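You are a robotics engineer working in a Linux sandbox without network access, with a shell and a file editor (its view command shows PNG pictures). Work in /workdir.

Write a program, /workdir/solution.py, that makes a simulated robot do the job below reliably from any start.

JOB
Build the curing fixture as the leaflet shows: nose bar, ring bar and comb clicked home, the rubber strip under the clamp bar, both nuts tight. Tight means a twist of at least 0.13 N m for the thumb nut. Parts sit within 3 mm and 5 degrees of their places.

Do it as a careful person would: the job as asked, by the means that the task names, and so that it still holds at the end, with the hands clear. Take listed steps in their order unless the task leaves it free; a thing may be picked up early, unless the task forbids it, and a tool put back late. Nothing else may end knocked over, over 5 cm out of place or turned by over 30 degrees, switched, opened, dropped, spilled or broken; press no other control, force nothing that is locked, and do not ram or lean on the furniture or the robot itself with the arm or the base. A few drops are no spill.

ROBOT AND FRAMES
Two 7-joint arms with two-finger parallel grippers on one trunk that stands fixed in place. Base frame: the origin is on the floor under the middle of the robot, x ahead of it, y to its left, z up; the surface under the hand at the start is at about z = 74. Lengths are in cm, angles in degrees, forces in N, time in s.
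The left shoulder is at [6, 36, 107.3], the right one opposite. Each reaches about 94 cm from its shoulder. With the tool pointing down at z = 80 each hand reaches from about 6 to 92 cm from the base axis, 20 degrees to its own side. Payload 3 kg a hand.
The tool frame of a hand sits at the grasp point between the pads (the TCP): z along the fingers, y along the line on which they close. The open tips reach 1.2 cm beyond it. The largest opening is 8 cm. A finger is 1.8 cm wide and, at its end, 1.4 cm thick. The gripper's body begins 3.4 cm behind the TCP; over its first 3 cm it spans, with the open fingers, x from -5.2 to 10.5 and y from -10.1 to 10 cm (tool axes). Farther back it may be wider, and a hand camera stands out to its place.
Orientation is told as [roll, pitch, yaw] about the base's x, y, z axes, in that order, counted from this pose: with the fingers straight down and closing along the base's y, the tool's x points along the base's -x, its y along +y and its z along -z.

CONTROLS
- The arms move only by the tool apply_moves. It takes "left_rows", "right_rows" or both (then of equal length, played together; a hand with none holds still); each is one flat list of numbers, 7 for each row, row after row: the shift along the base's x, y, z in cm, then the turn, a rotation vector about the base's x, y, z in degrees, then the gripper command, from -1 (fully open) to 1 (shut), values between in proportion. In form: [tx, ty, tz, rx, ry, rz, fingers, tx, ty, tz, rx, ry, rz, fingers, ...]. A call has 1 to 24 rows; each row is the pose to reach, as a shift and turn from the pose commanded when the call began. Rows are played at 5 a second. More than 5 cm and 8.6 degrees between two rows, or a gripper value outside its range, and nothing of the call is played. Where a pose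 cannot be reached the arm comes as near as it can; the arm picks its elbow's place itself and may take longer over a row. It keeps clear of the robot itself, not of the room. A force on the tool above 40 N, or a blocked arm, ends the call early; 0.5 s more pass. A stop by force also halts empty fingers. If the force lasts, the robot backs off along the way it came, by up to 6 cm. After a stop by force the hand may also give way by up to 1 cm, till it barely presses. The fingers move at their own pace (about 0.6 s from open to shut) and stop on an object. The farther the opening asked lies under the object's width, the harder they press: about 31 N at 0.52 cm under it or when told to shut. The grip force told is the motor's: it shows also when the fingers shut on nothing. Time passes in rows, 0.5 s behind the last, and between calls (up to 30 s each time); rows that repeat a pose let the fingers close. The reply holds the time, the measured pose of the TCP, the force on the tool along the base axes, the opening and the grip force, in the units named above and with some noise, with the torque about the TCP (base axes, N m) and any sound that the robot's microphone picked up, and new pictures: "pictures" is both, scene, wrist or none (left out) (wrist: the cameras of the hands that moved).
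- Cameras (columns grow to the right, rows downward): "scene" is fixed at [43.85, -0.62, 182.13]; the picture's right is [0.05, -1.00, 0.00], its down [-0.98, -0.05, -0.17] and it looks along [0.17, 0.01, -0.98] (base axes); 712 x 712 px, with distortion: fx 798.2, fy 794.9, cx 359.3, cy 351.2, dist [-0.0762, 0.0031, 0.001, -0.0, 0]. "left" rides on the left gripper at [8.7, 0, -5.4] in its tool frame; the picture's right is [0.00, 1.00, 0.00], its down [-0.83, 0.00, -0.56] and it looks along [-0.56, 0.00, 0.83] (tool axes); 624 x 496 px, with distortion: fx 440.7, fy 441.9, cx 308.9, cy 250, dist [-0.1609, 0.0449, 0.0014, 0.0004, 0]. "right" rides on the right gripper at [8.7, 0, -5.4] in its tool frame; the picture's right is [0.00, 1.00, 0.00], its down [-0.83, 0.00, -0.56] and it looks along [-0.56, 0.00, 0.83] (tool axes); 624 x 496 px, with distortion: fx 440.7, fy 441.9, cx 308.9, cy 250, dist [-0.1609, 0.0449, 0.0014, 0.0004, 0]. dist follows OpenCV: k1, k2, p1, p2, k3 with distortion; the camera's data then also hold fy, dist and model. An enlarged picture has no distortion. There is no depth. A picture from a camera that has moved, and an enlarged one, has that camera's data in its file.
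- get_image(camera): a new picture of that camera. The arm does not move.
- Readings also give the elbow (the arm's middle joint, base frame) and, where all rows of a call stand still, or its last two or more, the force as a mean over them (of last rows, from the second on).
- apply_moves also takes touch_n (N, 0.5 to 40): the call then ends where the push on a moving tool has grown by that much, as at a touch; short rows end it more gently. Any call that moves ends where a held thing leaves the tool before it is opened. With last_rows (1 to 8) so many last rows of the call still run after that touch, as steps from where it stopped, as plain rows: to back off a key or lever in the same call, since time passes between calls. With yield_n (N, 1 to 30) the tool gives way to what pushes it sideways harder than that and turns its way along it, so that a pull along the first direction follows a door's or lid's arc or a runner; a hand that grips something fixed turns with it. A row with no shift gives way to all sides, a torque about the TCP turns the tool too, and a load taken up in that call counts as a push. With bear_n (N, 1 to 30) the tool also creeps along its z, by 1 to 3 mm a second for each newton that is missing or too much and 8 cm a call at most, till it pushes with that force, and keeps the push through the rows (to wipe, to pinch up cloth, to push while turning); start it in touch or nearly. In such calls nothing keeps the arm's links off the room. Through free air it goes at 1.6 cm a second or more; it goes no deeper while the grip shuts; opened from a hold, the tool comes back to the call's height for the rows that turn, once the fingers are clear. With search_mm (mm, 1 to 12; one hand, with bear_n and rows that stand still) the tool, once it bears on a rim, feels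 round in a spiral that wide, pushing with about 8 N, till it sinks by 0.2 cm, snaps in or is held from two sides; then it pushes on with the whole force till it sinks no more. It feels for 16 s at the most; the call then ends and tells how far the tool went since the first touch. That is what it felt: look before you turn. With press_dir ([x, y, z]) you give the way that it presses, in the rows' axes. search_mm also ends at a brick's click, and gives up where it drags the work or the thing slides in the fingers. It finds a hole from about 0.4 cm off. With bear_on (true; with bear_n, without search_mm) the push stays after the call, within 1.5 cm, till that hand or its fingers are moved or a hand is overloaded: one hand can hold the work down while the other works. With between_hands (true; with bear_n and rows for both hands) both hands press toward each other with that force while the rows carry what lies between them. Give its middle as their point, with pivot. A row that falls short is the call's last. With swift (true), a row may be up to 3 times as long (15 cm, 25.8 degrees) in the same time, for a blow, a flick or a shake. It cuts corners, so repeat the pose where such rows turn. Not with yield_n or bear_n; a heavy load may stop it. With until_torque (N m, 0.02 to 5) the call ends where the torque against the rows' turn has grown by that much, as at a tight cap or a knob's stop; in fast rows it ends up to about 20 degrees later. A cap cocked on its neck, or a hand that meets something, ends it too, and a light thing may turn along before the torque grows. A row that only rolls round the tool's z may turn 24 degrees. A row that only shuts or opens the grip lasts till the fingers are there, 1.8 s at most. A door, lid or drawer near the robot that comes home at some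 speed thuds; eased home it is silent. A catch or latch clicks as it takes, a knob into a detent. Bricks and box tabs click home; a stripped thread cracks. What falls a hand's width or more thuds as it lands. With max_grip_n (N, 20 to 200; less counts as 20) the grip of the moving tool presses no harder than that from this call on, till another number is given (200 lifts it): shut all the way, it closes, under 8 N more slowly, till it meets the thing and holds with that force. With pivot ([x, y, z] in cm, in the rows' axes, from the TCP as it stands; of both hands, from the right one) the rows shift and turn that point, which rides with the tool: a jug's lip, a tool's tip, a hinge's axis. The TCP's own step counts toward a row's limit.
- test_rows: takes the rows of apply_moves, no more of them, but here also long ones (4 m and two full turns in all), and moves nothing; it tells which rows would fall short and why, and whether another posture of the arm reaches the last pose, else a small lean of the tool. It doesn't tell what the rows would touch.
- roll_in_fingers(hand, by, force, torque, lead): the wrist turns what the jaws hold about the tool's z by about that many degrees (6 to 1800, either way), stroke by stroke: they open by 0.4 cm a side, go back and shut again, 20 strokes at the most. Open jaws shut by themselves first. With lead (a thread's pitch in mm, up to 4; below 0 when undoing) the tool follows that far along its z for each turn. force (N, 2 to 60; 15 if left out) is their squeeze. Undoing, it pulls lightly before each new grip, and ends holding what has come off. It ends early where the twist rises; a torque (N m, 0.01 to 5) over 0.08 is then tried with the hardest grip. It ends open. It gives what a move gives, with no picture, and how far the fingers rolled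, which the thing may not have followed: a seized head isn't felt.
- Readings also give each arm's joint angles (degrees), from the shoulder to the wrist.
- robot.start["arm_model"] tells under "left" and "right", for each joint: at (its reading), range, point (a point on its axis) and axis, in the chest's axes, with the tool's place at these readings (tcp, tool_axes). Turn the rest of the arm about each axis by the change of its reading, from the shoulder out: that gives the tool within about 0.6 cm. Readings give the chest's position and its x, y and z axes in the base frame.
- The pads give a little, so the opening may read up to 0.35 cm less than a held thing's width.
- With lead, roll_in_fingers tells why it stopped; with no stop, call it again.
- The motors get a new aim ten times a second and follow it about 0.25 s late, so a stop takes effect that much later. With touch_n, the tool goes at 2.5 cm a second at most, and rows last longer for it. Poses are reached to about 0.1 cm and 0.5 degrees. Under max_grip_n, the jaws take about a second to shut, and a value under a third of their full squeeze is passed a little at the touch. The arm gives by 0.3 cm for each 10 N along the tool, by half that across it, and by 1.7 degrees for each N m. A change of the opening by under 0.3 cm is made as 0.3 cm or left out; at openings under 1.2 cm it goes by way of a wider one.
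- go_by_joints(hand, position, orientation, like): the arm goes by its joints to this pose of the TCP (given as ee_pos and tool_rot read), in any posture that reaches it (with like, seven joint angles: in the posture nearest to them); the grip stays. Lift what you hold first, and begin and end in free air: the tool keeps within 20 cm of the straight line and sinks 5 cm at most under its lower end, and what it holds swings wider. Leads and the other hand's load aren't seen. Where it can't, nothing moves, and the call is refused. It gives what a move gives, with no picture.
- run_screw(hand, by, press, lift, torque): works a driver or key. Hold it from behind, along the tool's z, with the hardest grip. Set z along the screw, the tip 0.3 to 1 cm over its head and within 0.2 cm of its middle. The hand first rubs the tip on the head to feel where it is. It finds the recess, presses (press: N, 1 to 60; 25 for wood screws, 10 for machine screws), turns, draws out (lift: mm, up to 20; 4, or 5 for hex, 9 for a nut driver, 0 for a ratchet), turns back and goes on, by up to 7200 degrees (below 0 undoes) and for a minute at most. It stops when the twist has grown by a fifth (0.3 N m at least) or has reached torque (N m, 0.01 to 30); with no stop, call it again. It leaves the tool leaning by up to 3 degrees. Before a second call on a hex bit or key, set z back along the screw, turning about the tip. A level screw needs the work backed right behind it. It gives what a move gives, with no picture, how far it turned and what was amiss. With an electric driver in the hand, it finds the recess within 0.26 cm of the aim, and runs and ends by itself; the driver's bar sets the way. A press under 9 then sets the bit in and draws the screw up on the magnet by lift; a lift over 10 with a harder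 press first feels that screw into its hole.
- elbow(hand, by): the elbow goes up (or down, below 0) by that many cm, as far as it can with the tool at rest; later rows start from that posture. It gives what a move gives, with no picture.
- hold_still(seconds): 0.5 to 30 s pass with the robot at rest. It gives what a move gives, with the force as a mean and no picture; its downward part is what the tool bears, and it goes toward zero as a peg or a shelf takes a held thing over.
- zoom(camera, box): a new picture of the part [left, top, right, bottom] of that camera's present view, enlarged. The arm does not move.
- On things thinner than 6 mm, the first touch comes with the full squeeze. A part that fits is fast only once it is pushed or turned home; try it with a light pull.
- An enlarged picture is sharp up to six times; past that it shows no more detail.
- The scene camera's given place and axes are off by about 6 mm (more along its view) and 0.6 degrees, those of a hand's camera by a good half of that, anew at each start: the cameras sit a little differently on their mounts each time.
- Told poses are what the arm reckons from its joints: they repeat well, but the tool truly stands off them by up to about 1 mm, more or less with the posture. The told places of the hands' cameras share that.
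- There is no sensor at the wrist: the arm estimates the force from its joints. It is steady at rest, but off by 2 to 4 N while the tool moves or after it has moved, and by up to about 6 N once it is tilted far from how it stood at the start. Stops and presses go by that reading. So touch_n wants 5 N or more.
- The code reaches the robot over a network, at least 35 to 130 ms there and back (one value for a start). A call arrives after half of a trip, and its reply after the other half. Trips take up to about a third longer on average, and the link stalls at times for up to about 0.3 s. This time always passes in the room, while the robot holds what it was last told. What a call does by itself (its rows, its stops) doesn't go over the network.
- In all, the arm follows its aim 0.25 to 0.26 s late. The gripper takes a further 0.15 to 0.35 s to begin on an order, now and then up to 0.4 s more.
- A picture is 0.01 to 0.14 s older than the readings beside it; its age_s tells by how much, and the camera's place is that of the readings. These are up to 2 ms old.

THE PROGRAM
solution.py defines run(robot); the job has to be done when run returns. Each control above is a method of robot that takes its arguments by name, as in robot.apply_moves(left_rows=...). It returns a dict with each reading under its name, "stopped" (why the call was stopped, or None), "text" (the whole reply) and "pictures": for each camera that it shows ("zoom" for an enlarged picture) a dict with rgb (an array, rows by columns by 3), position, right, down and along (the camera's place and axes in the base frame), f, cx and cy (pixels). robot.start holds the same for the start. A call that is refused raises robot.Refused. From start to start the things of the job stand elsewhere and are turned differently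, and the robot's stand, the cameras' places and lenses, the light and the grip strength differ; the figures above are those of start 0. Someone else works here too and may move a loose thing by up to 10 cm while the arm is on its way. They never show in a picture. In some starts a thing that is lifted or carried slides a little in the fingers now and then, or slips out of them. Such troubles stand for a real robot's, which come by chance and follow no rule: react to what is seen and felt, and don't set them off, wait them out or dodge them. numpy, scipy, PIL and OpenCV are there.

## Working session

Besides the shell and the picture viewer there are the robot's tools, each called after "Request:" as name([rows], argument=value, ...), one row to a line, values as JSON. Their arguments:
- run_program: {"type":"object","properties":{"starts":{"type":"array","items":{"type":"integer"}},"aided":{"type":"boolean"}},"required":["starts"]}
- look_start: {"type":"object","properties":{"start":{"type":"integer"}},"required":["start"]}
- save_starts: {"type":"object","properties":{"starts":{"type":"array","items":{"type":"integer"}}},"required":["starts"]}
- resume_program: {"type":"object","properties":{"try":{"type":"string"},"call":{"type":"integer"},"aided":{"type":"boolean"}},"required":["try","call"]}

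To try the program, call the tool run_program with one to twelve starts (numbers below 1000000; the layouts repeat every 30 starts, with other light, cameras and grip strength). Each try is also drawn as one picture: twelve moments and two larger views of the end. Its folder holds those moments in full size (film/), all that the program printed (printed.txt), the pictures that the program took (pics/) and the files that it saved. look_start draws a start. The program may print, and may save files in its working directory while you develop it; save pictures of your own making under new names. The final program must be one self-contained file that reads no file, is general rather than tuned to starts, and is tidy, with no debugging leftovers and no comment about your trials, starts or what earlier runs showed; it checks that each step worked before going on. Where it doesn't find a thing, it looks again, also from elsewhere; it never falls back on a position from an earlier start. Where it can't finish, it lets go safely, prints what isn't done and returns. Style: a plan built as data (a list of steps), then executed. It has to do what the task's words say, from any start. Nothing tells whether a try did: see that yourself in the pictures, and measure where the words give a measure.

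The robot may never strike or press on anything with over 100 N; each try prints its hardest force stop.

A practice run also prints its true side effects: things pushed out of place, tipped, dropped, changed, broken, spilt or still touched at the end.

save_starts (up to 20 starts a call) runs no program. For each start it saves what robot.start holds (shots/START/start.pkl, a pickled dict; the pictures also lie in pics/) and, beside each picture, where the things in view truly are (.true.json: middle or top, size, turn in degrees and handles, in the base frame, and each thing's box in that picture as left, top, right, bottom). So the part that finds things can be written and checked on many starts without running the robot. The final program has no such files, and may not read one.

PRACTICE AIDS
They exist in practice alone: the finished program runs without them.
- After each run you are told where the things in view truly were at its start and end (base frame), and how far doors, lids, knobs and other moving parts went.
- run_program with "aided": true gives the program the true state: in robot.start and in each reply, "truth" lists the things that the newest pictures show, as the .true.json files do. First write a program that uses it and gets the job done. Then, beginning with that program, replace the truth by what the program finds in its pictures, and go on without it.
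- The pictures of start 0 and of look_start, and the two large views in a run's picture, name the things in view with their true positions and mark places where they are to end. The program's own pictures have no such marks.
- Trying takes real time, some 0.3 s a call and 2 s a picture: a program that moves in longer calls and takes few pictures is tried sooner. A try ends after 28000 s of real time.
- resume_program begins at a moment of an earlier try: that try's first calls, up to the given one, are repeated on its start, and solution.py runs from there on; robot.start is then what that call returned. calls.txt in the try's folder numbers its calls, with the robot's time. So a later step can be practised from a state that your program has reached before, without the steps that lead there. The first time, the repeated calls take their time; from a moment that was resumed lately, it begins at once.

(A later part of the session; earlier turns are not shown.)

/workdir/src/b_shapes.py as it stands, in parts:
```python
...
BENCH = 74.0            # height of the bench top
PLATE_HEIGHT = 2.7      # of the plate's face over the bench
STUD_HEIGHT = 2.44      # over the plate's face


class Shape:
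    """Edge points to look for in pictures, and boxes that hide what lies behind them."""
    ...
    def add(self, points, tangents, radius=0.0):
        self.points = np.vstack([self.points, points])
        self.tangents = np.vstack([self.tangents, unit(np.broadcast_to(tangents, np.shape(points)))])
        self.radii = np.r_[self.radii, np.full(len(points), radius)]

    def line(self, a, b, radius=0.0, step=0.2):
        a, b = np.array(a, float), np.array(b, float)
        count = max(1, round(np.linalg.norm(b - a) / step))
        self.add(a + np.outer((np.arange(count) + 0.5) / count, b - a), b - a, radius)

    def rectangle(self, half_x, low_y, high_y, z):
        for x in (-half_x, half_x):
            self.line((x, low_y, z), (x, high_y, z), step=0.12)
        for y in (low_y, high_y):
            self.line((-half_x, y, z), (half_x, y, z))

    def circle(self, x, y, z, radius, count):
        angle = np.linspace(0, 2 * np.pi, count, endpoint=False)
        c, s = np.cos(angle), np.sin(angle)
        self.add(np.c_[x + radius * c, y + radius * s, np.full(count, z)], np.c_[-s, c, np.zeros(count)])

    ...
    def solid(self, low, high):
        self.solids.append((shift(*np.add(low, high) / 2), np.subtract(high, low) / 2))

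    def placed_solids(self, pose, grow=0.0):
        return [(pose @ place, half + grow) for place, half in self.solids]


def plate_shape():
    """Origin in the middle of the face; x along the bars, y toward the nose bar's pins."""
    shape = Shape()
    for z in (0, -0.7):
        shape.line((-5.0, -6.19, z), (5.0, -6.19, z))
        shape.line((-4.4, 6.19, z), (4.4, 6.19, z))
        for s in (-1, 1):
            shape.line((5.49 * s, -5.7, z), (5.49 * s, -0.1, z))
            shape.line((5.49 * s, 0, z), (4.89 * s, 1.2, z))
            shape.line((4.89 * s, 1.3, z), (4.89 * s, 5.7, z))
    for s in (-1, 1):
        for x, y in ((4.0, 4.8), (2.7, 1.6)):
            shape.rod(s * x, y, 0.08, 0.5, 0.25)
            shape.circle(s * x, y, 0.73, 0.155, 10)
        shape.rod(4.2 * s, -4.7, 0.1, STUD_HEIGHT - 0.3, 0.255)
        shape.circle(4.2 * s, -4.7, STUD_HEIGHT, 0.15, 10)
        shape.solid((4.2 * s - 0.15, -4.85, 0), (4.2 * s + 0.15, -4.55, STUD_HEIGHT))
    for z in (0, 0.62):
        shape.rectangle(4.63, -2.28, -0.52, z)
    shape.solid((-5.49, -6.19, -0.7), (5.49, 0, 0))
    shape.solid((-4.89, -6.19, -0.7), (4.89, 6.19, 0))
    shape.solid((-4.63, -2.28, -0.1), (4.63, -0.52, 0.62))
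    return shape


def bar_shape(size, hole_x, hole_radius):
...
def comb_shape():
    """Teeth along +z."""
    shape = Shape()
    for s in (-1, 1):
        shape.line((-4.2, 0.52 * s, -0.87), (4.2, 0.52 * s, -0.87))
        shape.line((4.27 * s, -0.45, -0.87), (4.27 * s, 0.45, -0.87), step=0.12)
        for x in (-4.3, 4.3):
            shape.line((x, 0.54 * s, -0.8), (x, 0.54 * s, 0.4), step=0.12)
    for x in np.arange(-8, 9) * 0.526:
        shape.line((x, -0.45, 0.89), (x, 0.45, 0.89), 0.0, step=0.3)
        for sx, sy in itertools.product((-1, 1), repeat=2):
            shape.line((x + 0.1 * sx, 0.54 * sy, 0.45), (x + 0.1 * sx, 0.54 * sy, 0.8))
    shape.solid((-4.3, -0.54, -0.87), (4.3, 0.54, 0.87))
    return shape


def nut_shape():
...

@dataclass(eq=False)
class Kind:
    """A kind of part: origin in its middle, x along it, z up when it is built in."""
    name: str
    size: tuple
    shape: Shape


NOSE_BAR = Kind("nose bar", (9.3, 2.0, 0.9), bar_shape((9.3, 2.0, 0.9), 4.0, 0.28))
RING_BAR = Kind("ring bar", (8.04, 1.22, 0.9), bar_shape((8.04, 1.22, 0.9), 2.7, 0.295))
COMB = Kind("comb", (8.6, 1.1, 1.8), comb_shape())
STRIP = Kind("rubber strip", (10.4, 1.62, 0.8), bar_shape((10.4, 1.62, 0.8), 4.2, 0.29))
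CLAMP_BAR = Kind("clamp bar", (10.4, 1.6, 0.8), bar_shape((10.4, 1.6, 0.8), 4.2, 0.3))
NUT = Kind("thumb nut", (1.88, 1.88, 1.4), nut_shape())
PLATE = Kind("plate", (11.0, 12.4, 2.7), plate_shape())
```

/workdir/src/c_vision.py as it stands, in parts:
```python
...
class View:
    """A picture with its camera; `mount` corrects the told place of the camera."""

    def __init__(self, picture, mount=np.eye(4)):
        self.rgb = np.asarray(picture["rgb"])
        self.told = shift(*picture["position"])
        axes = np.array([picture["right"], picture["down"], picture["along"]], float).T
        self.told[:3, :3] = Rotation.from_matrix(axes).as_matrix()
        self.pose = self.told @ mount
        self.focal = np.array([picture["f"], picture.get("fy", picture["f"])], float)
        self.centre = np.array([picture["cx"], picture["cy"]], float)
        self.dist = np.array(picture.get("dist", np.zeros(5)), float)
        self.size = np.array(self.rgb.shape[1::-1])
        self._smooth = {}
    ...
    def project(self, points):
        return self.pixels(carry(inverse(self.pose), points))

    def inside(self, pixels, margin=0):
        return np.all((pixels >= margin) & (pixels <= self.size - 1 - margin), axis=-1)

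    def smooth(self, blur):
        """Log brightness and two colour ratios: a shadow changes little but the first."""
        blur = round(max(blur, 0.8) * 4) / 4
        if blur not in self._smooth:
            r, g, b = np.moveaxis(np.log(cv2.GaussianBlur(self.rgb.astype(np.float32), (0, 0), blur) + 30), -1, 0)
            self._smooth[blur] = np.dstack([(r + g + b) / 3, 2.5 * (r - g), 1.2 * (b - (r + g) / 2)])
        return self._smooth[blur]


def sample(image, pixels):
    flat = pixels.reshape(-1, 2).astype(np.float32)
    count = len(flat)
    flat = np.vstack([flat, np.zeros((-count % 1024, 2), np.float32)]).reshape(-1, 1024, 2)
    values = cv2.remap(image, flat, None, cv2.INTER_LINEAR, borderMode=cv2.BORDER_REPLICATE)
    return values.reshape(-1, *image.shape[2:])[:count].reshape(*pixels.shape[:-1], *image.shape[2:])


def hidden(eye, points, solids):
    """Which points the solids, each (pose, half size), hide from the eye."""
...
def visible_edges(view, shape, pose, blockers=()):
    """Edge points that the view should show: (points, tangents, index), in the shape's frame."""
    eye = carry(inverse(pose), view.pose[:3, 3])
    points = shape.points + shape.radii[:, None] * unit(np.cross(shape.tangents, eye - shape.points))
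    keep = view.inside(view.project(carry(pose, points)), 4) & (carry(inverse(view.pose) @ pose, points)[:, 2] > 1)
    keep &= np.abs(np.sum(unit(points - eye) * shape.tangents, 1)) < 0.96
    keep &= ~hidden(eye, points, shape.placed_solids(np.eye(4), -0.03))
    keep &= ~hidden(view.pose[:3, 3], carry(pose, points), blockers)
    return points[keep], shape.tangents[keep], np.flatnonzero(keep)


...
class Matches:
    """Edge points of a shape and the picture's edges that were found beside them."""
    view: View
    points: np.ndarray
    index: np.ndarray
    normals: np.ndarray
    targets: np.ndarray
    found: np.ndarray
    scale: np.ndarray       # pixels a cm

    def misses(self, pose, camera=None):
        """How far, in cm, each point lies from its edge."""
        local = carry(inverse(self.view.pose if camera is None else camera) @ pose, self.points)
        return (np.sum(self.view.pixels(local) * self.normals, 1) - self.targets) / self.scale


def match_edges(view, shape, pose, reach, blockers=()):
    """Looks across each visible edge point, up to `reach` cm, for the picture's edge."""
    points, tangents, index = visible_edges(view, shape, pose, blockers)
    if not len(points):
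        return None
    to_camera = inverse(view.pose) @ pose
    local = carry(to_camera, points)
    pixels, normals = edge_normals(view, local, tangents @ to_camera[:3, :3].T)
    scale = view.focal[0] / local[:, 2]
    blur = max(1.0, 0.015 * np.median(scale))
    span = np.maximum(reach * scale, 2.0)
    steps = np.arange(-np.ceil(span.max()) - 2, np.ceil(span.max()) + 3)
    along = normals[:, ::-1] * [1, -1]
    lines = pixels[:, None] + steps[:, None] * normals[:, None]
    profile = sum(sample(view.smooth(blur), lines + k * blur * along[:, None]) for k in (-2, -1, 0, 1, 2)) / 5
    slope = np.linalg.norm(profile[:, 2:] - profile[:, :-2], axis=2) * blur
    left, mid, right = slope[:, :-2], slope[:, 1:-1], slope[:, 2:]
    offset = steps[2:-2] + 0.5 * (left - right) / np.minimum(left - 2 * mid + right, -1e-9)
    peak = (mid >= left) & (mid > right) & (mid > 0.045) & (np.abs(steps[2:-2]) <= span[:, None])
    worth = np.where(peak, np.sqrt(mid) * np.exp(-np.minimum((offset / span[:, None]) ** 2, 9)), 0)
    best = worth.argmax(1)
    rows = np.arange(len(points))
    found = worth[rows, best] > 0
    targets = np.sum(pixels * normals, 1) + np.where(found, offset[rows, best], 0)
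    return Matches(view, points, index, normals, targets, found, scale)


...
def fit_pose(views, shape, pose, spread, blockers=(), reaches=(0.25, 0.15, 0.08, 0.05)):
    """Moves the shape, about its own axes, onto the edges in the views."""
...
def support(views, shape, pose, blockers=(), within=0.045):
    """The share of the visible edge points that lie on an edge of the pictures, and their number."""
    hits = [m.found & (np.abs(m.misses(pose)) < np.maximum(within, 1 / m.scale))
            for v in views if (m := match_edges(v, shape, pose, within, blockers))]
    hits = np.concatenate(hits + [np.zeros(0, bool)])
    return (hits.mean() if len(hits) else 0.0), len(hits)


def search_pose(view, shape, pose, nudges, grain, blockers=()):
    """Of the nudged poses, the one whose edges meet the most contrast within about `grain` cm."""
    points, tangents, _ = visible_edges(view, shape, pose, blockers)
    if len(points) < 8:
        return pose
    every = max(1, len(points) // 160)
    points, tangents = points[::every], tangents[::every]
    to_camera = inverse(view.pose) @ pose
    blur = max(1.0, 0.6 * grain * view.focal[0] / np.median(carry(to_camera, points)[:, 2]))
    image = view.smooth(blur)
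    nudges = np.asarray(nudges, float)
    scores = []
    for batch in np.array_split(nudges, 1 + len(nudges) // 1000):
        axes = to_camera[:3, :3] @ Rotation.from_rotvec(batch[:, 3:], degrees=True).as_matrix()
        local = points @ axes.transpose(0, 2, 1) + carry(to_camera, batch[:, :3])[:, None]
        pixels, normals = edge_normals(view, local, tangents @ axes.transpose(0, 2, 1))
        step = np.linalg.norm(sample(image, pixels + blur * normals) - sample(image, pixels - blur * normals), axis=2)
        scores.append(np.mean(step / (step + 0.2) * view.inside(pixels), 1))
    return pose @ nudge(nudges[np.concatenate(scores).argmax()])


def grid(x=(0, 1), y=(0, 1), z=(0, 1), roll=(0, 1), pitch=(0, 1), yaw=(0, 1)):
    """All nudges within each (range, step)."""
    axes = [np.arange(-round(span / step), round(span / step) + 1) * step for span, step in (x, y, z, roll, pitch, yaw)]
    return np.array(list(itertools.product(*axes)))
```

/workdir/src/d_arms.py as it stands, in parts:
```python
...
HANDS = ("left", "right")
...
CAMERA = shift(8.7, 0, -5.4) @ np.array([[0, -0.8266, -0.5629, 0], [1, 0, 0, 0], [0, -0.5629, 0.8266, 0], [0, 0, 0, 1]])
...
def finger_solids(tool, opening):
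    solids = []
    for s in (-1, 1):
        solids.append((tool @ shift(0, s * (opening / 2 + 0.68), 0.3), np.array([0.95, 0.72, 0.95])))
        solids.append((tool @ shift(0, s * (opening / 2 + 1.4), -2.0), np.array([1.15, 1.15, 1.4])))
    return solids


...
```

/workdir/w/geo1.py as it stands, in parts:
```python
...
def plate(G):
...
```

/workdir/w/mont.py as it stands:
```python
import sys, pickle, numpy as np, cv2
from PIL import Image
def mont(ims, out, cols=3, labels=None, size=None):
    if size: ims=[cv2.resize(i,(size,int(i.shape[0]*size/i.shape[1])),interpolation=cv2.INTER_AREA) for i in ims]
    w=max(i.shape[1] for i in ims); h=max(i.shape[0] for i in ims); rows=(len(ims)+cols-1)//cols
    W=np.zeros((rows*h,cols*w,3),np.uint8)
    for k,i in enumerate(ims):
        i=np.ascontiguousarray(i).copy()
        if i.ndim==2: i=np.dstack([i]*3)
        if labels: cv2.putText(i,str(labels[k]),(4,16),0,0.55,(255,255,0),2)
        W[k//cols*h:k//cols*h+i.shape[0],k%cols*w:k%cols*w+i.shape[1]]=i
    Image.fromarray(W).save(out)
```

View /workdir/w/a.png

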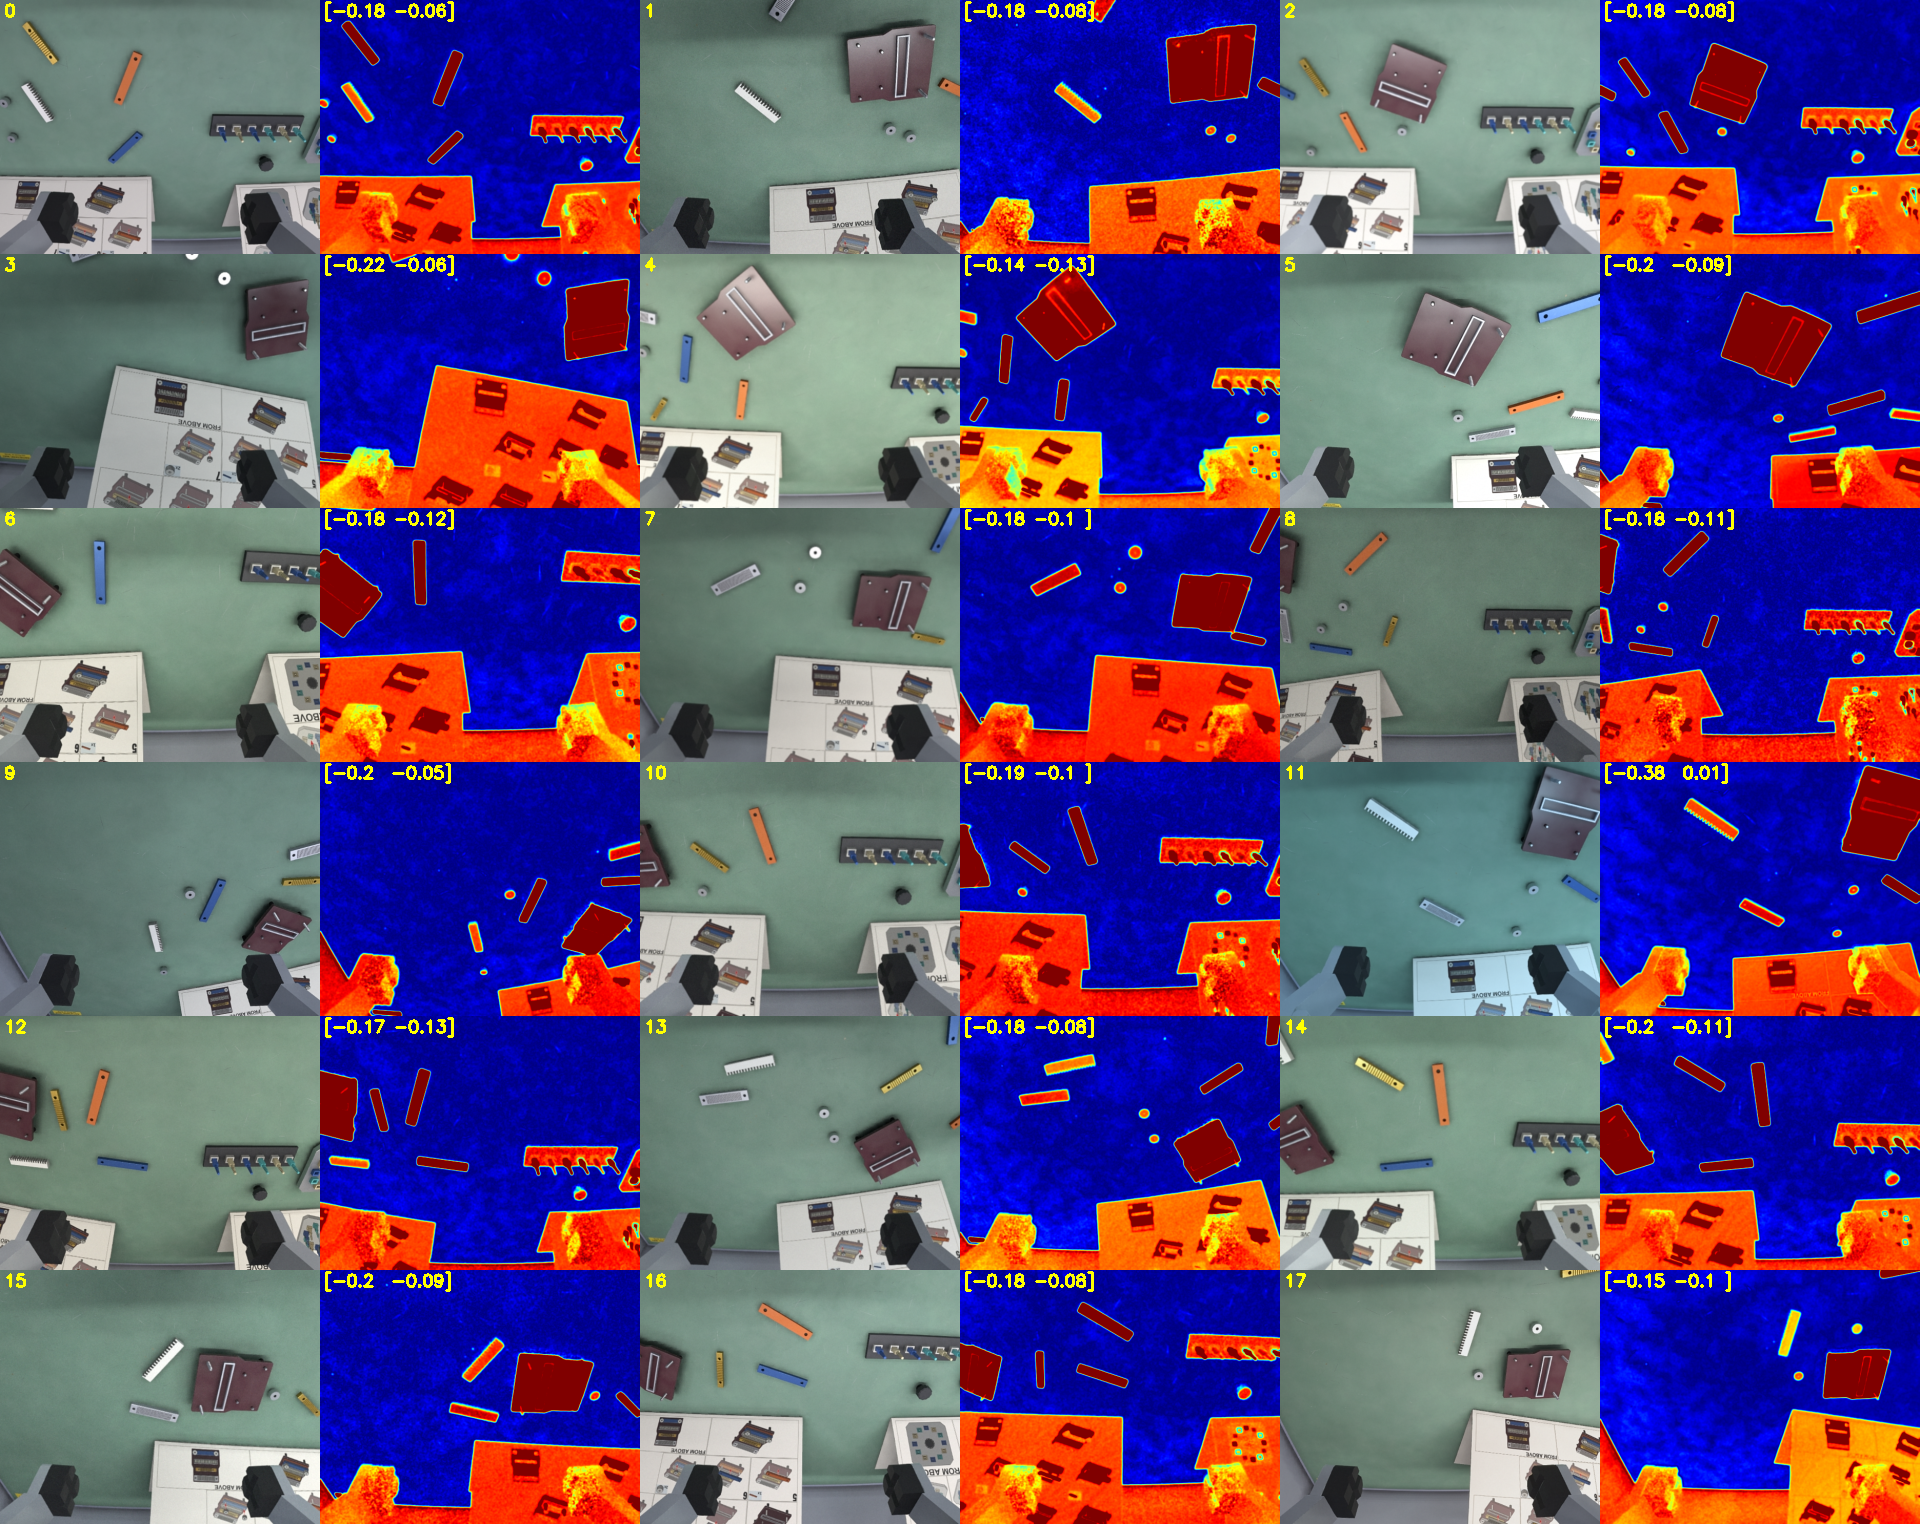

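```bash
cd /workdir; mkdir -p old && cp -r src old/src0; python - <<'EOF'
import pickle,numpy as np
for n in range(0,30,3):
    s=pickle.load(open(f'shots/{n}/start.pkl','rb')); print(n,s['chest position'],np.round(s['chest axes'][0],3),s['left_ee_pos'],s['right_ee_pos'],s['left_tool_rot'],s['right_tool_rot'])
EOF
cat > src/a_geom.py <<'EOF'
"""Builds the curing fixture of the leaflet with two arms and their hand cameras."""
import itertools
from dataclasses import dataclass, field

import cv2
import numpy as np
from scipy import ndimage
from scipy.optimize import least_squares
from scipy.spatial.transform import Rotation


class Trouble(Exception):
    """Something did not turn out as the step expected."""


# ---------------------------------------------------------------- poses (4 x 4, cm, degrees)


def shift(x=0.0, y=0.0, z=0.0):
    pose = np.eye(4)
    pose[:3, 3] = x, y, z
    return pose


def turn(x=0.0, y=0.0, z=0.0):
    """The pose that turns by this rotation vector."""
    pose = np.eye(4)
    pose[:3, :3] = cv2.Rodrigues(np.radians([x, y, z]).astype(float))[0]
    return pose


def nudge(six):
    """The pose made of a shift (first three numbers) and a rotation vector (last three)."""
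    return shift(*six[:3]) @ turn(*six[3:])


def inverse(pose):
    back = np.eye(4)
    back[:3, :3] = pose[:3, :3].T
    back[:3, 3] = -pose[:3, :3].T @ pose[:3, 3]
    return back


def carry(pose, points):
    return np.asarray(points, float) @ pose[:3, :3].T + pose[:3, 3]


def rotation_vector(pose):
    return Rotation.from_matrix(pose[:3, :3]).as_rotvec(degrees=True)


def offset(a, b):
    """The six numbers that nudge pose a onto pose b."""
    step = inverse(a) @ b
    return np.r_[step[:3, 3], rotation_vector(step)]


def difference(a, b):
    """Distance and angle between two poses."""
    six = offset(a, b)
    return np.linalg.norm(six[:3]), np.linalg.norm(six[3:])


def apart(a, b):
    """Distance between two poses, seen from above."""
    return np.linalg.norm((a - b)[:2, 3])


def heading(pose):
    """Direction of the pose's x axis, seen from above."""
    return np.degrees(np.arctan2(pose[1, 0], pose[0, 0]))


def at_height(pose, z):
    return shift(z=z - pose[2, 3]) @ pose


def level(pose, z):
    return shift(pose[0, 3], pose[1, 3], z) @ turn(z=heading(pose))


def unit(vectors):
    vectors = np.asarray(vectors, float)
    return vectors / np.maximum(np.linalg.norm(vectors, axis=-1, keepdims=True), 1e-9)


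def wrap(angle, period=360.0):
    return (angle + period / 2) % period - period / 2


def corners(pose, half):
    return carry(pose, np.array(list(itertools.product((-1, 1), repeat=3))) * half)


def box_points(low, high, step):
    """Points all over the surface of a box."""
    axes = [np.linspace(a, b, 1 + int(np.ceil((b - a) / step))) for a, b in zip(low, high)]
    points = np.array(list(itertools.product(*axes)))
    return points[(np.isclose(points, low) | np.isclose(points, high)).any(1)]


DOWN = turn(y=180)      # the tool with its fingers straight down and closing along y


EOF
python - <<'EOF'
s=open('/workdir/old/src0/b_shapes.py').read()
s=s[:s.index('@dataclass(eq=False)\nclass Kind')]
s=s.replace('''        return [(pose @ place, half + grow) for place, half in self.solids]
''','''        return [(pose @ place, half + grow) for place, half in self.solids]

    def joined(self, other, pose):
        """A new shape: this one with the other one added at the pose."""
        shape = Shape()
        shape.points = np.vstack([self.points, carry(pose, other.points)])
        shape.tangents = np.vstack([self.tangents, other.tangents @ pose[:3, :3].T])
        shape.radii = np.r_[self.radii, other.radii]
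        shape.solids = self.solids + other.placed_solids(pose)
        return shape
''')
s=s.replace('''STUD_HEIGHT = 2.44      # over the plate's face
''','''STUD_HEIGHT = 2.44      # over the plate's face, like the next two
PIN_HEIGHT = 0.73
POCKET_HEIGHT = 0.62
POCKET_WIDTH = 1.76
POCKET_Y = -1.4
THREAD_PITCH = 0.08
''')
s=s.replace('shape.circle(s * x, y, 0.73, 0.155, 10)','''shape.circle(s * x, y, PIN_HEIGHT, 0.155, 10)
            shape.solid((s * x - 0.12, y - 0.12, 0), (s * x + 0.12, y + 0.12, PIN_HEIGHT))''')
s=s.replace('''    for z in (0, 0.62):
        shape.rectangle(4.63, -2.28, -0.52, z)''','''    front, back = POCKET_Y - POCKET_WIDTH / 2, POCKET_Y + POCKET_WIDTH / 2
    for z in (0, POCKET_HEIGHT):
        shape.rectangle(4.63, front, back, z)''').replace('shape.solid((-4.63, -2.28, -0.1), (4.63, -0.52, 0.62))','shape.solid((-4.63, front, -0.1), (4.63, back, POCKET_HEIGHT))')
s=s.replace('shape.line((x, -0.45, 0.89), (x, 0.45, 0.89), 0.0, step=0.3)','shape.line((x, -0.45, 0.89), (x, 0.45, 0.89), step=0.3)')
s+='''@dataclass(eq=False)
class Kind:
    """A kind of part: origin in its middle, x along it, z up when it is built in."""
    name: str
    size: tuple
    shape: Shape
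    tint: tuple             # log of red and of blue over green
    rolls: tuple            # the turns about x in which it can lie and look different
    grip_height: float      # of the finger tips over its foot
    striped: bool = False   # on its upper face
    count: int = 1


def bar(name, size, hole_x, tint, striped=False):
    return Kind(name, size, bar_shape(size, hole_x, 0.29), tint, (0, 90), 0.25, striped)


NOSE_BAR = bar("nose bar", (9.3, 2.0, 0.9), 4.0, (0.0, 0.05), striped=True)
RING_BAR = bar("ring bar", (8.04, 1.22, 0.9), 2.7, (0.15, -0.7), striped=True)
STRIP = bar("rubber strip", (10.4, 1.62, 0.8), 4.2, (0.5, -0.4))
CLAMP_BAR = bar("clamp bar", (10.4, 1.6, 0.8), 4.2, (-0.35, 0.45))
COMB = Kind("comb", (8.6, 1.1, 1.8), comb_shape(), (0.0, 0.0), (0, 90, -90, 180), 0.85)
NUT = Kind("thumb nut", (1.88, 1.88, 1.4), nut_shape(), (0.0, 0.0), (0, 90, -90), 0.55, count=2)
PLATE = Kind("plate", (11.0, 12.4, 2 * PLATE_HEIGHT), plate_shape(), (0.25, 0.05), (0,), PLATE_HEIGHT + 0.15)
KINDS = (PLATE, NOSE_BAR, RING_BAR, COMB, STRIP, CLAMP_BAR, NUT)


@dataclass(eq=False)
class Thing:
    """A part somewhere; it lies rolled about the x axis of its pose."""
    kind: Kind
    pose: np.ndarray
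    roll: int = 0
    score: float = 0.0      # how well a picture bore it out
    mounted: list = field(default_factory=list)     # (shape, pose) of what is built onto it

    @property
    def size(self):
        return np.abs(turn(x=self.roll)[:3, :3]) @ self.kind.size

    @property
    def resting_height(self):
        return BENCH + self.size[2] / 2

    @property
    def shape(self):
        shape = Shape().joined(self.kind.shape, turn(x=self.roll))
        for other, pose in self.mounted:
            shape = shape.joined(other, pose)
        return shape

    def boxes(self):
        """The room that it takes up, as (pose, half size)."""
        return self.shape.placed_solids(self.pose) if self.kind is PLATE else [(self.pose, self.size / 2)]


'''
open('/workdir/src/b_shapes.py','w').write(s)
s=open('/workdir/old/src0/c_vision.py').read()
s=s.replace('''        return self._smooth[blur]
''','''        return self._smooth[blur]

    def tint(self):
        """Log of red and of blue over green."""
        r, g, b = np.moveaxis(np.log(cv2.GaussianBlur(self.rgb.astype(np.float32), (0, 0), 1.2) + 12), -1, 0)
        return np.dstack([r - g, b - g])
''')
s=s.replace('''    """A picture with its camera; `mount` corrects the told place of the camera."""

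    def __init__(self, picture, mount=np.eye(4)):
''','''    """A picture with its camera; `mount` corrects the told place of the camera."""

    def __init__(self, picture, mount, fingers=()):
        self.fingers = list(fingers)    # solids that stand in the view
''')
s=s.replace("keep &= ~hidden(view.pose[:3, 3], carry(pose, points), blockers)","keep &= ~hidden(view.pose[:3, 3], carry(pose, points), view.fingers + list(blockers))")
s=s.replace('''"""Edge points that the view should show: (points, tangents, index), in the shape's frame."""''','''"""Edge points that the view should show, with their tangents, in the shape's frame."""''')
s=s.replace("return points[keep], shape.tangents[keep], np.flatnonzero(keep)","return points[keep], shape.tangents[keep]")
s=s.replace("    index: np.ndarray\n","").replace("points, tangents, index = visible_edges","points, tangents = visible_edges").replace("Matches(view, points, index, normals","Matches(view, points, normals").replace("points, tangents, _ = visible_edges","points, tangents = visible_edges")
s=s.replace('''    """The share of the visible edge points that lie on an edge of the pictures, and their number."""''','''    """The share of the visible edge points that lie on an edge of the pictures."""''')
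s=s.replace("return (hits.mean() if len(hits) else 0.0), len(hits)","return hits.sum() / max(len(hits), 20)")
open('/workdir/src/c_vision.py','w').write(s+'\n\n')
EOF
cat > src/d_bench.py <<'EOF'
# ---------------------------------------------------------------- the bench, as a map

CELL = 0.2
MAP_CORNER = np.array([22.0, -66.0])
MAP_SIZE = (420, 660)
GROUND = np.dstack([MAP_CORNER + CELL * np.moveaxis(np.indices(MAP_SIZE), 0, -1), np.full(MAP_SIZE, BENCH + 0.4)])
GREY_OVER_BENCH = np.array([0.18, 0.09])    # tint of a grey thing less that of the green top
LEAFLET_SLOPE, LEAFLET_HEIGHT = 2.75, 28.0  # it is a tent that leans away from the robot
CLUTTER_HEIGHT = 6.5                        # taken for all other things that are no part of the job


def cells(points):
    """Row and column of the map under each point."""
    index = np.rint((np.asarray(points)[..., :2] - MAP_CORNER) / CELL).astype(int)
    return tuple(np.moveaxis(np.clip(index, 0, np.subtract(MAP_SIZE, 1)), -1, 0))


def disc(radius):
    size = 2 * round(radius / CELL) + 1
    return cv2.getStructuringElement(cv2.MORPH_ELLIPSE, (size, size))


def grown(mask, radius):
    return cv2.dilate(mask.astype(np.uint8), disc(radius)).astype(bool)


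def thicker_than(mask, width):
    return cv2.morphologyEx(mask.astype(np.uint8), cv2.MORPH_OPEN, disc(width / 2)).astype(bool)


def footprint(pose, half):
    mask = np.zeros(MAP_SIZE, np.uint8)
    outline = cv2.convexHull(np.int32(np.c_[cells(corners(pose, half))[::-1]]))
    return cv2.fillConvexPoly(mask, outline, 1).astype(bool)


def patches(mask):
    labels, count = ndimage.label(mask)
    return (labels == k for k in range(1, count + 1))


def fit_flat(views, thing, spread=1.0, blockers=()):
    """The thing's pose, moved onto the edges in the views at its height and level."""
    yaw = 0 if thing.kind is NUT and thing.roll == 0 else 3
    return fit_pose(views, thing.shape, thing.pose, [spread, spread, 0, 0, 0, yaw], blockers)


def fit_plate(view, plate, span):
    """The plate's pose in a view whose camera may be a centimetre off its told place."""
    shape, pose = plate.shape, plate.pose
    pose = search_pose(view, shape, pose, grid(x=(span, 0.3), y=(span, 0.3), z=(1.2, 0.6), yaw=(6, 3)), 0.3)
    pose = search_pose(view, shape, pose, grid(x=(0.6, 0.12), y=(0.6, 0.12), z=(0.75, 0.25), yaw=(2, 1)), 0.12)
    return fit_pose([view], shape, pose, [1, 1, 1, 0.5, 0.5, 3])


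def guesses(view, points, tint, kinds):
    """The things whose size and tint would make this patch of the map."""
    middle, sides, angle = cv2.minAreaRect(points.astype(np.float32))
    angle += 90 * (sides[1] > sides[0])
    eye = view.pose[:3, 3]
    for kind, roll in ((kind, roll) for kind in kinds for roll in kind.rolls):
        thing = Thing(kind, np.eye(4), roll)
        scale = (eye[2] - thing.resting_height) / (eye[2] - GROUND[0, 0, 2])
        excess = np.sort(sides) * scale - np.sort(thing.size[:2])
        paleness = np.clip(tint @ kind.tint / max(np.dot(kind.tint, kind.tint), 1e-6), 0.1, 1.6)
        off_colour = np.linalg.norm(tint - paleness * np.array(kind.tint))
        if excess.min() < -0.8 or excess.max() > 1.0 + 0.6 * thing.size[2] or off_colour > 0.22:
            continue
        x, y = eye[:2] + (middle - eye[:2]) * scale
        for extra in (0, 90, 180, 270) if kind is PLATE else (0, 90) if kind is NUT and roll else (0,):
            pose = shift(x, y, thing.resting_height) @ turn(z=angle + extra)
            yield Thing(kind, pose, roll, -off_colour - 0.03 * (roll != 0 and kind is not COMB))


def identify(view, points, tint, kinds, plate=None):
    """The thing that explains a patch of the map best, if any does."""
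    found = []
    for thing in guesses(view, points, tint, kinds):
        if thing.kind is PLATE:
            thing.mounted = plate.mounted if plate else []
            pose = search_pose(view, thing.shape, thing.pose, grid(x=(1.2, 0.3), y=(1.2, 0.3), yaw=(6, 2)), 0.25)
        else:
            pose = search_pose(view, thing.shape, thing.pose, grid(x=(0.6, 0.15), y=(0.6, 0.15), yaw=(3, 3)), 0.12)
        pose = fit_pose([view], thing.shape, pose, [1, 1, 0.3, 0.2, 0.2, 3])
        thing.score += support([view], thing.shape, pose)
        thing.pose = level(pose, thing.resting_height)
        found.append(thing)
    return max((thing for thing in found if thing.score > 0.35), key=lambda thing: thing.score, default=None)


class Bench:
    """Where the top was seen bare, and which things of the job lie on it."""

    def __init__(self):
        self.seen = np.zeros(MAP_SIZE, bool)
        self.bare = np.zeros(MAP_SIZE, bool)
        self.own_tint = {}      # of the top, by camera
        self.plate = None
        self.parts = []

    def study(self, view, camera):
        """Takes in a wide view; gives the things that it shows."""
        pixels = view.project(GROUND)
        seen = view.inside(pixels, 3)
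        seen[seen] = ~hidden(view.pose[:3, 3], GROUND[seen], [(pose, half + 0.8) for pose, half in view.fingers])
        tint = sample(view.tint(), pixels)
        if camera not in self.own_tint:
            self.own_tint[camera] = np.median(tint[seen & (np.abs(GROUND[..., 0] - 54) < 18)], 0)
        tint -= self.own_tint[camera]
        covered = seen & (np.linalg.norm(tint, axis=2) > 0.09)
        covered = ndimage.binary_fill_holes(covered)
        self.seen |= seen
        self.bare |= seen & ~covered
        self.parts = [part for part in self.parts if not (seen & ~covered)[cells(part.pose[:3, 3])]]

        large = thicker_than(covered, 4.4)
        small = thicker_than(covered & ~grown(large, 0.2), 0.6)
        rim = grown(~seen, 0.4)
        things = []
        for mask, kinds in ((large, KINDS[:1]), (small, KINDS[1:])):
            for patch in patches(mask):
                if patch.sum() > 20 and not (patch & rim).any():
                    colour = np.median(tint[patch], 0) - GREY_OVER_BENCH
                    things.append(identify(view, GROUND[patch][:, :2], colour, kinds, self.plate))
        things = sorted(filter(None, things), key=lambda thing: thing.score)
        for thing in things:
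            self.note(thing)
        return things

    def note(self, thing):
        if thing.kind is PLATE:
            self.plate = thing
        else:
            self.parts = [part for part in self.parts if apart(part.pose, thing.pose) > 1.5] + [thing]
            for surplus in self.of_kind(thing.kind)[:-thing.kind.count]:
                self.parts.remove(surplus)
        self.bare |= footprint(thing.pose, thing.size / 2 + (2.5 if thing.kind is PLATE else 1.2))

    def of_kind(self, kind):
        return [part for part in self.parts if part.kind is kind]

    def heights(self, without=None):
        """How high things stand over each cell, with a margin round them."""
        other = thicker_than(self.seen & ~self.bare, 1.0) & (GROUND[..., 0] > 40)
        large = thicker_than(other, 14.0) & (GROUND[..., 0] > 60)
        large = ndimage.binary_propagation(large, mask=other & grown(large, 6.0))
        depth = CELL * np.cumsum(np.maximum.accumulate(large, axis=0), axis=0)
        height = np.where(depth > 0, np.minimum(LEAFLET_SLOPE * depth, LEAFLET_HEIGHT), CLUTTER_HEIGHT * other)
        height = BENCH + cv2.dilate(height.astype(np.float32), disc(1.4))
        for thing in filter(None, [self.plate] + self.parts):
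            for pose, half in thing.boxes() if thing is not without else ():
                mask = footprint(pose, half + [0.45, 0.45, 0])
                height[mask] = np.maximum(height[mask], corners(pose, half)[:, 2].max())
        return height

    def room(self, without=None):
        """How far each cell lies from everything but bare bench."""
        free = ndimage.binary_closing(self.bare, iterations=3) & (self.heights(without) < BENCH + 0.1)
        return CELL * ndimage.distance_transform_edt(free)


EOF
cat > w/lib.py <<'EOF'
import sys,pickle,json,glob,os,time; sys.path.insert(0,'/workdir/w')
_src=''.join(open(f).read() for f in sorted(glob.glob('/workdir/src/*.py')))
exec(compile(_src,'src','exec'))
np.set_printoptions(precision=2,suppress=True,linewidth=170)
from mont import mont
KN={'fixture plate':PLATE,'rubber strip':STRIP,'clamp bar':CLAMP_BAR,'slotted nose bar':NOSE_BAR,'brass ring bar':RING_BAR,'cord comb':COMB,'thumb nut':NUT}
def layout(n):
    T=[]
    for f in sorted(glob.glob(f'/workdir/shots/{n}/pics/*.true.json')):
        for t in json.load(open(f))['things']:
            if not any(u['name']==t['name'] and u['centre']==t['centre'] for u in T): T.append(t)
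    return T
def load_pic(f):
    d=json.load(open(f[:-4]+'.json')); d['rgb']=cv2.imread(f)[...,::-1].copy(); return d
EOF
git -C /workdir status >/dev/null 2>&1; mv src/d_arms.py src/e_arms.py
cat > w/t_find.py <<'EOF'
from lib import *
tot=miss=0
for n in range(int(sys.argv[1]),int(sys.argv[2])):
    st=pickle.load(open(f'/workdir/shots/{n}/start.pkl','rb')); T=[t for t in layout(n) if t['name'] in KN]
    for h in HANDS:
        B=Bench(); v=View(st['pictures'][h],np.eye(4)); tool=v.told@inverse(CAMERA); v.fingers=finger_solids(tool,8)
        t0=time.time(); found=B.study(v,h); out=[]
        hit=set()
        for f in found:
            t=min(T,key=lambda t:np.linalg.norm(np.array(t['centre'][:2])-f.pose[:2,3])); d=np.linalg.norm(np.array(t['centre'][:2])-f.pose[:2,3])
            dy=wrap(heading(f.pose)+180*(f.roll==-90)-t['yaw'],360 if f.kind in(PLATE,COMB) else 180)
            ok=KN[t['name']] is f.kind and d<1.5 and (f.kind is NUT or abs(dy)<6) and abs(f.roll)==t['tilt']; hit.add(id(t))
            out.append(f"{'' if ok else '***BAD '}{f.kind.name[:4]}{f.roll or ''} {f.score:.2f} d{d:.1f}"+('' if ok else f' {t["name"]} {dy:.0f} {f.pose[:2,3]}'))
        for t in T:
            c=corners(shift(*t['centre'])@turn(z=t['yaw']),np.array(t['size'])/2+.8)
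            if id(t) not in hit and v.inside(v.project(c),5).all() and not hidden(v.pose[:3,3],c,[(p,s+.8) for p,s in v.fingers]).any(): out.append(f"***MISS {t['name']} {t['centre']}")
        print(n,h[0],f'{time.time()-t0:.1f}s',' | '.join(out))
EOF
cd w; OMP_NUM_THREADS=1 python t_find.py 0 30
```

```text
0 [-0.01, -0.0, 107.28] [1. 0. 0.] [57.63, 30.85, 106.71] [51.27, -24.1, 107.05] [0.0, 0.0, 0.0] [0.0, -0.1, 0.1]
3 [0.0, 0.0, 107.3] [1. 0. 0.] [65.13, 19.63, 110.38] [63.24, -20.42, 105.99] [0.0, 0.0, 0.1] [0.0, -0.1, 0.0]
6 [-0.01, -0.0, 107.32] [1. 0. 0.] [57.23, 22.18, 104.19] [52.78, -24.13, 105.9] [0.0, 0.0, 0.1] [0.0, -0.1, 0.1]
9 [0.01, -0.0, 107.31] [1. 0. 0.] [50.92, 16.18, 107.74] [48.36, -24.13, 104.28] [0.1, -0.1, -0.1] [0.0, 0.0, 0.1]
12 [-0.01, 0.0, 107.29] [1. 0. 0.] [49.86, 16.83, 105.48] [60.21, -29.93, 101.7] [0.0, 0.1, -0.1] [0.0, 0.0, 0.0]
15 [0.0, -0.01, 107.3] [1. 0. 0.] [57.89, 12.83, 108.64] [60.03, -32.79, 103.63] [0.0, -0.1, -0.1] [0.0, 0.0, 0.0]
18 [0.01, -0.02, 107.3] [1. 0. 0.] [50.83, 32.01, 101.52] [58.66, -13.61, 108.17] [0.0, 0.0, 0.0] [0.0, 0.0, 0.0]
21 [-0.01, 0.0, 107.29] [1. 0. 0.] [43.96, 26.48, 100.44] [58.97, -23.94, 109.4] [0.0, 0.0, 0.0] [0.0, -0.1, 0.1]
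24 [0.01, 0.0, 107.32] [1. 0. 0.] [56.97, 36.34, 104.46] [58.38, -16.91, 107.62] [0.0, -0.1, 0.1] [-0.1, 0.0, 0.2]
27 [-0.0, 0.01, 107.28] [1. 0. 0.] [56.98, 14.14, 106.43] [49.49, -25.98, 101.84] [0.0, 0.0, 0.1] [0.0, 0.1, 0.0]
0 l 1.8s clam 0.71 d0.5 | ring 0.71 d0.2 | comb-90 0.79 d0.2 | thum 0.85 d0.5 | rubb 0.86 d0.4
0 r 2.2s ***BAD nose 0.59 d1.5 cord comb 1 [69.59  8.09] | nose 0.71 d0.5 | plat 0.80 d0.4 | thum 0.86 d0.6
1 l 0.5s ring 0.45 d0.5 | clam 0.68 d0.7
1 r 1.4s comb-90 0.78 d0.5 | plat 0.78 d0.5 | thum 0.83 d0.5 | thum 0.85 d0.6
2 l 1.3s rubb 0.64 d0.7 | plat 0.64 d0.3 | ring 0.69 d0.6 | thum 0.83 d0.8 | thum 0.85 d0.5
2 r 0.6s ***BAD nose90 0.52 d0.4 slotted nose bar 1 [ 71.4  -21.15] | thum 0.70 d0.5
3 l 0.2s clam 0.86 d0.4
3 r 0.6s plat 0.60 d0.5 | thum 0.62 d0.5
4 l 1.0s ***BAD thum-90 0.36 d45.9 rubber strip -80 [78.78 46.05] | clam 0.67 d1.0 | rubb 0.69 d0.8 | plat 0.72 d0.8 | ring 0.85 d1.1
4 r 1.8s ring 0.60 d0.1 | clam 0.79 d0.1 | comb90 0.82 d0.1 | thum 0.82 d0.2 | nose 0.83 d0.1 | thum 0.83 d0.2
5 l 0.5s ring 0.61 d0.1 | thum 0.82 d0.2 | ***MISS rubber strip [75.0, -18.3, 74.4]
5 r 0.9s plat 0.82 d0.4 | thum 0.83 d0.3
6 l 0.4s clam 0.65 d0.6
6 r 1.5s thum 0.63 d0.2 | thum 0.73 d0.2 | nose 0.92 d0.0
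7 l 0.5s rubb 0.72 d0.9 | ring 0.84 d0.6
7 r 2.0s ***BAD ring90 0.49 d0.4 brass ring bar -0 [68.95 14.02] | thum 0.55 d0.4 | plat 0.57 d0.6 | nose 0.63 d0.5 | thum 0.77 d0.4
8 l 1.6s ***BAD thum-90 0.59 d35.8 brass ring bar 61 [83.52 55.74] | clam 0.65 d0.5 | rubb 0.78 d0.3 | thum 0.80 d0.3 | thum 0.83 d0.2 | ring 0.88 d0.5
8 r 1.9s thum 0.82 d0.5 | plat 0.88 d0.3 | comb90 0.93 d0.7
9 l 1.9s ***BAD thum-90 0.47 d31.6 rubber strip 87 [78.05 49.7 ] | ring 0.63 d0.3 | nose 0.64 d0.3 | rubb 0.68 d0.4 | clam 0.80 d0.2
9 r 1.6s comb-90 0.81 d0.6 | thum 0.85 d0.5 | thum 0.90 d0.7 | clam 0.92 d0.3
10 l 1.2s rubb 0.65 d0.3 | ring 0.71 d0.6 | thum 0.84 d0.4
10 r 1.9s clam 0.62 d0.8 | nose 0.69 d1.0 | thum 0.73 d0.6 | comb90 0.73 d0.2
11 l 0.7s ***BAD thum90 0.38 d36.1 brass ring bar -49 [74.72 40.92] | clam 0.69 d0.2 | rubb 0.70 d0.2
11 r 1.8s nose 0.60 d0.5 | comb90 0.80 d0.6 | thum 0.81 d0.4
12 l 1.4s ***BAD thum90 0.48 d23.4 clamp bar -50 [71.66 33.01] | ring 0.63 d0.4 | comb-90 0.67 d0.3 | clam 0.78 d0.4 | rubb 0.91 d0.2
12 r 2.1s ***BAD comb 0.50 d0.6 slotted nose bar 180 [ 71.58 -23.22] | thum 0.69 d0.0 | thum 0.77 d0.2 | comb-90 0.81 d0.3
13 l 0.5s 
13 r 2.4s nose 0.57 d0.4 | ring 0.64 d0.5 | comb90 0.71 d0.4 | thum 0.78 d0.4 | thum 0.85 d0.5
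14 l 0.7s rubb 0.65 d0.1 | clam 0.67 d0.1 | ring 0.73 d0.2
14 r 0.8s thum 0.64 d0.3 | thum 0.74 d0.5
15 l 1.5s ***BAD thum-90 0.37 d6.4 fixture plate -46 [ 67.12 -15.42] | ***BAD thum90 0.41 d27.5 clamp bar -43 [78.63 40.3 ] | clam 0.47 d0.3 | ring 0.55 d0.3 | thum 0.82 d0.1
15 r 2.1s plat 0.63 d0.4 | nose 0.71 d0.3 | comb-90 0.78 d0.4 | thum 0.82 d0.3
16 l 1.1s ring 0.58 d0.1 | rubb 0.72 d0.1 | clam 0.94 d0.1
16 r 2.2s ***BAD thum90 0.37 d9.7 fixture plate 22 [71.27 -3.9 ] | plat 0.74 d0.3 | thum 0.85 d0.4 | thum 0.93 d0.3 | comb-90 0.96 d0.2
17 l 0.8s ***BAD thum90 0.48 d35.3 clamp bar 38 [69.68 60.59] | clam 0.66 d0.5 | rubb 0.80 d0.8
17 r 1.8s plat 0.62 d0.2 | comb-90 0.79 d0.3 | thum 0.87 d0.2 | thum 0.88 d0.3
18 l 0.8s ring 0.48 d0.2 | rubb 0.61 d0.3 | clam 0.76 d0.3
18 r 1.0s plat 0.73 d0.1 | thum 0.90 d0.1
19 l 0.5s ***BAD thum90 0.42 d40.0 clamp bar 3 [76.89 54.26] | ring 0.82 d0.2
19 r 1.6s ***BAD thum90 0.36 d7.1 fixture plate -49 [ 73.8  -10.17] | nose 0.59 d0.6 | thum 0.69 d0.7 | thum 0.89 d0.6
20 l 0.9s thum 0.86 d0.7 | thum 0.87 d0.6 | clam 0.98 d0.6
20 r 2.8s plat 0.58 d0.4 | ***BAD clam 0.64 d0.7 slotted nose bar 1 [ 79.5  -18.33] | ***BAD nose 0.65 d0.5 cord comb -0 [81.1  -5.54] | rubb 0.66 d0.2 | ring 0.81 d0.1 | thum 0.84 d0.0 | clam 0.99 d0.5
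21 l 0.4s ring 0.71 d0.9
21 r 2.5s nose 0.60 d0.2 | plat 0.69 d0.2 | comb90 0.71 d0.2 | thum 0.83 d0.1 | thum 0.91 d0.1
22 l 2.1s ***BAD thum90 0.37 d28.3 brass ring bar -6 [70.13 44.59] | ring 0.55 d0.7 | nose 0.73 d0.4 | thum 0.75 d0.5 | comb-90 0.89 d0.7
22 r 1.4s rubb 0.59 d0.3 | thum 0.62 d0.6 | plat 0.77 d0.5 | thum 0.82 d0.6
23 l 1.5s ***BAD thum-90 0.36 d29.6 clamp bar -49 [67.93 56.53] | rubb 0.65 d0.9 | comb-90 0.72 d0.7 | clam 1.00 d0.8
23 r 2.3s thum 0.67 d0.5 | nose 0.68 d0.3 | comb-90 0.76 d0.5 | thum 0.79 d0.4
24 l 0.8s clam 0.73 d0.1 | ring 0.88 d0.3
24 r 1.3s rubb 0.65 d0.6 | thum 0.79 d0.3 | comb-90 0.89 d0.4
25 l 1.3s rubb 0.66 d0.2 | clam 0.68 d0.1 | ring 0.71 d0.1 | thum 0.84 d0.3 | comb-90 0.92 d0.1
25 r 1.2s nose 0.52 d0.5 | rubb 0.73 d0.5 | thum 0.78 d0.5 | thum 0.86 d0.5
26 l 0.7s clam 0.64 d0.3 | rubb 0.76 d0.4 | thum 0.82 d0.1
26 r 1.3s plat 0.62 d0.8 | ring 0.66 d0.7 | comb90 0.69 d0.9 | thum 0.82 d0.7
27 l 0.9s plat 0.75 d0.0 | clam 0.93 d0.1
27 r 0.8s thum 0.68 d0.2 | thum 0.88 d0.2
28 l 0.7s ***BAD thum90 0.36 d8.9 fixture plate 35 [63.81 -6.07] | ring 0.64 d0.5 | thum 0.90 d0.4 | clam 0.94 d0.2
28 r 0.6s thum 0.52 d0.3 | thum 0.67 d0.3
29 l 1.1s thum 0.81 d0.4 | rubb 0.85 d0.4 | thum 0.87 d0.5 | ring 0.90 d0.4 | clam 0.98 d0.4
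29 r 0.6s thum 0.74 d0.4 | thum 0.79 d0.4
```

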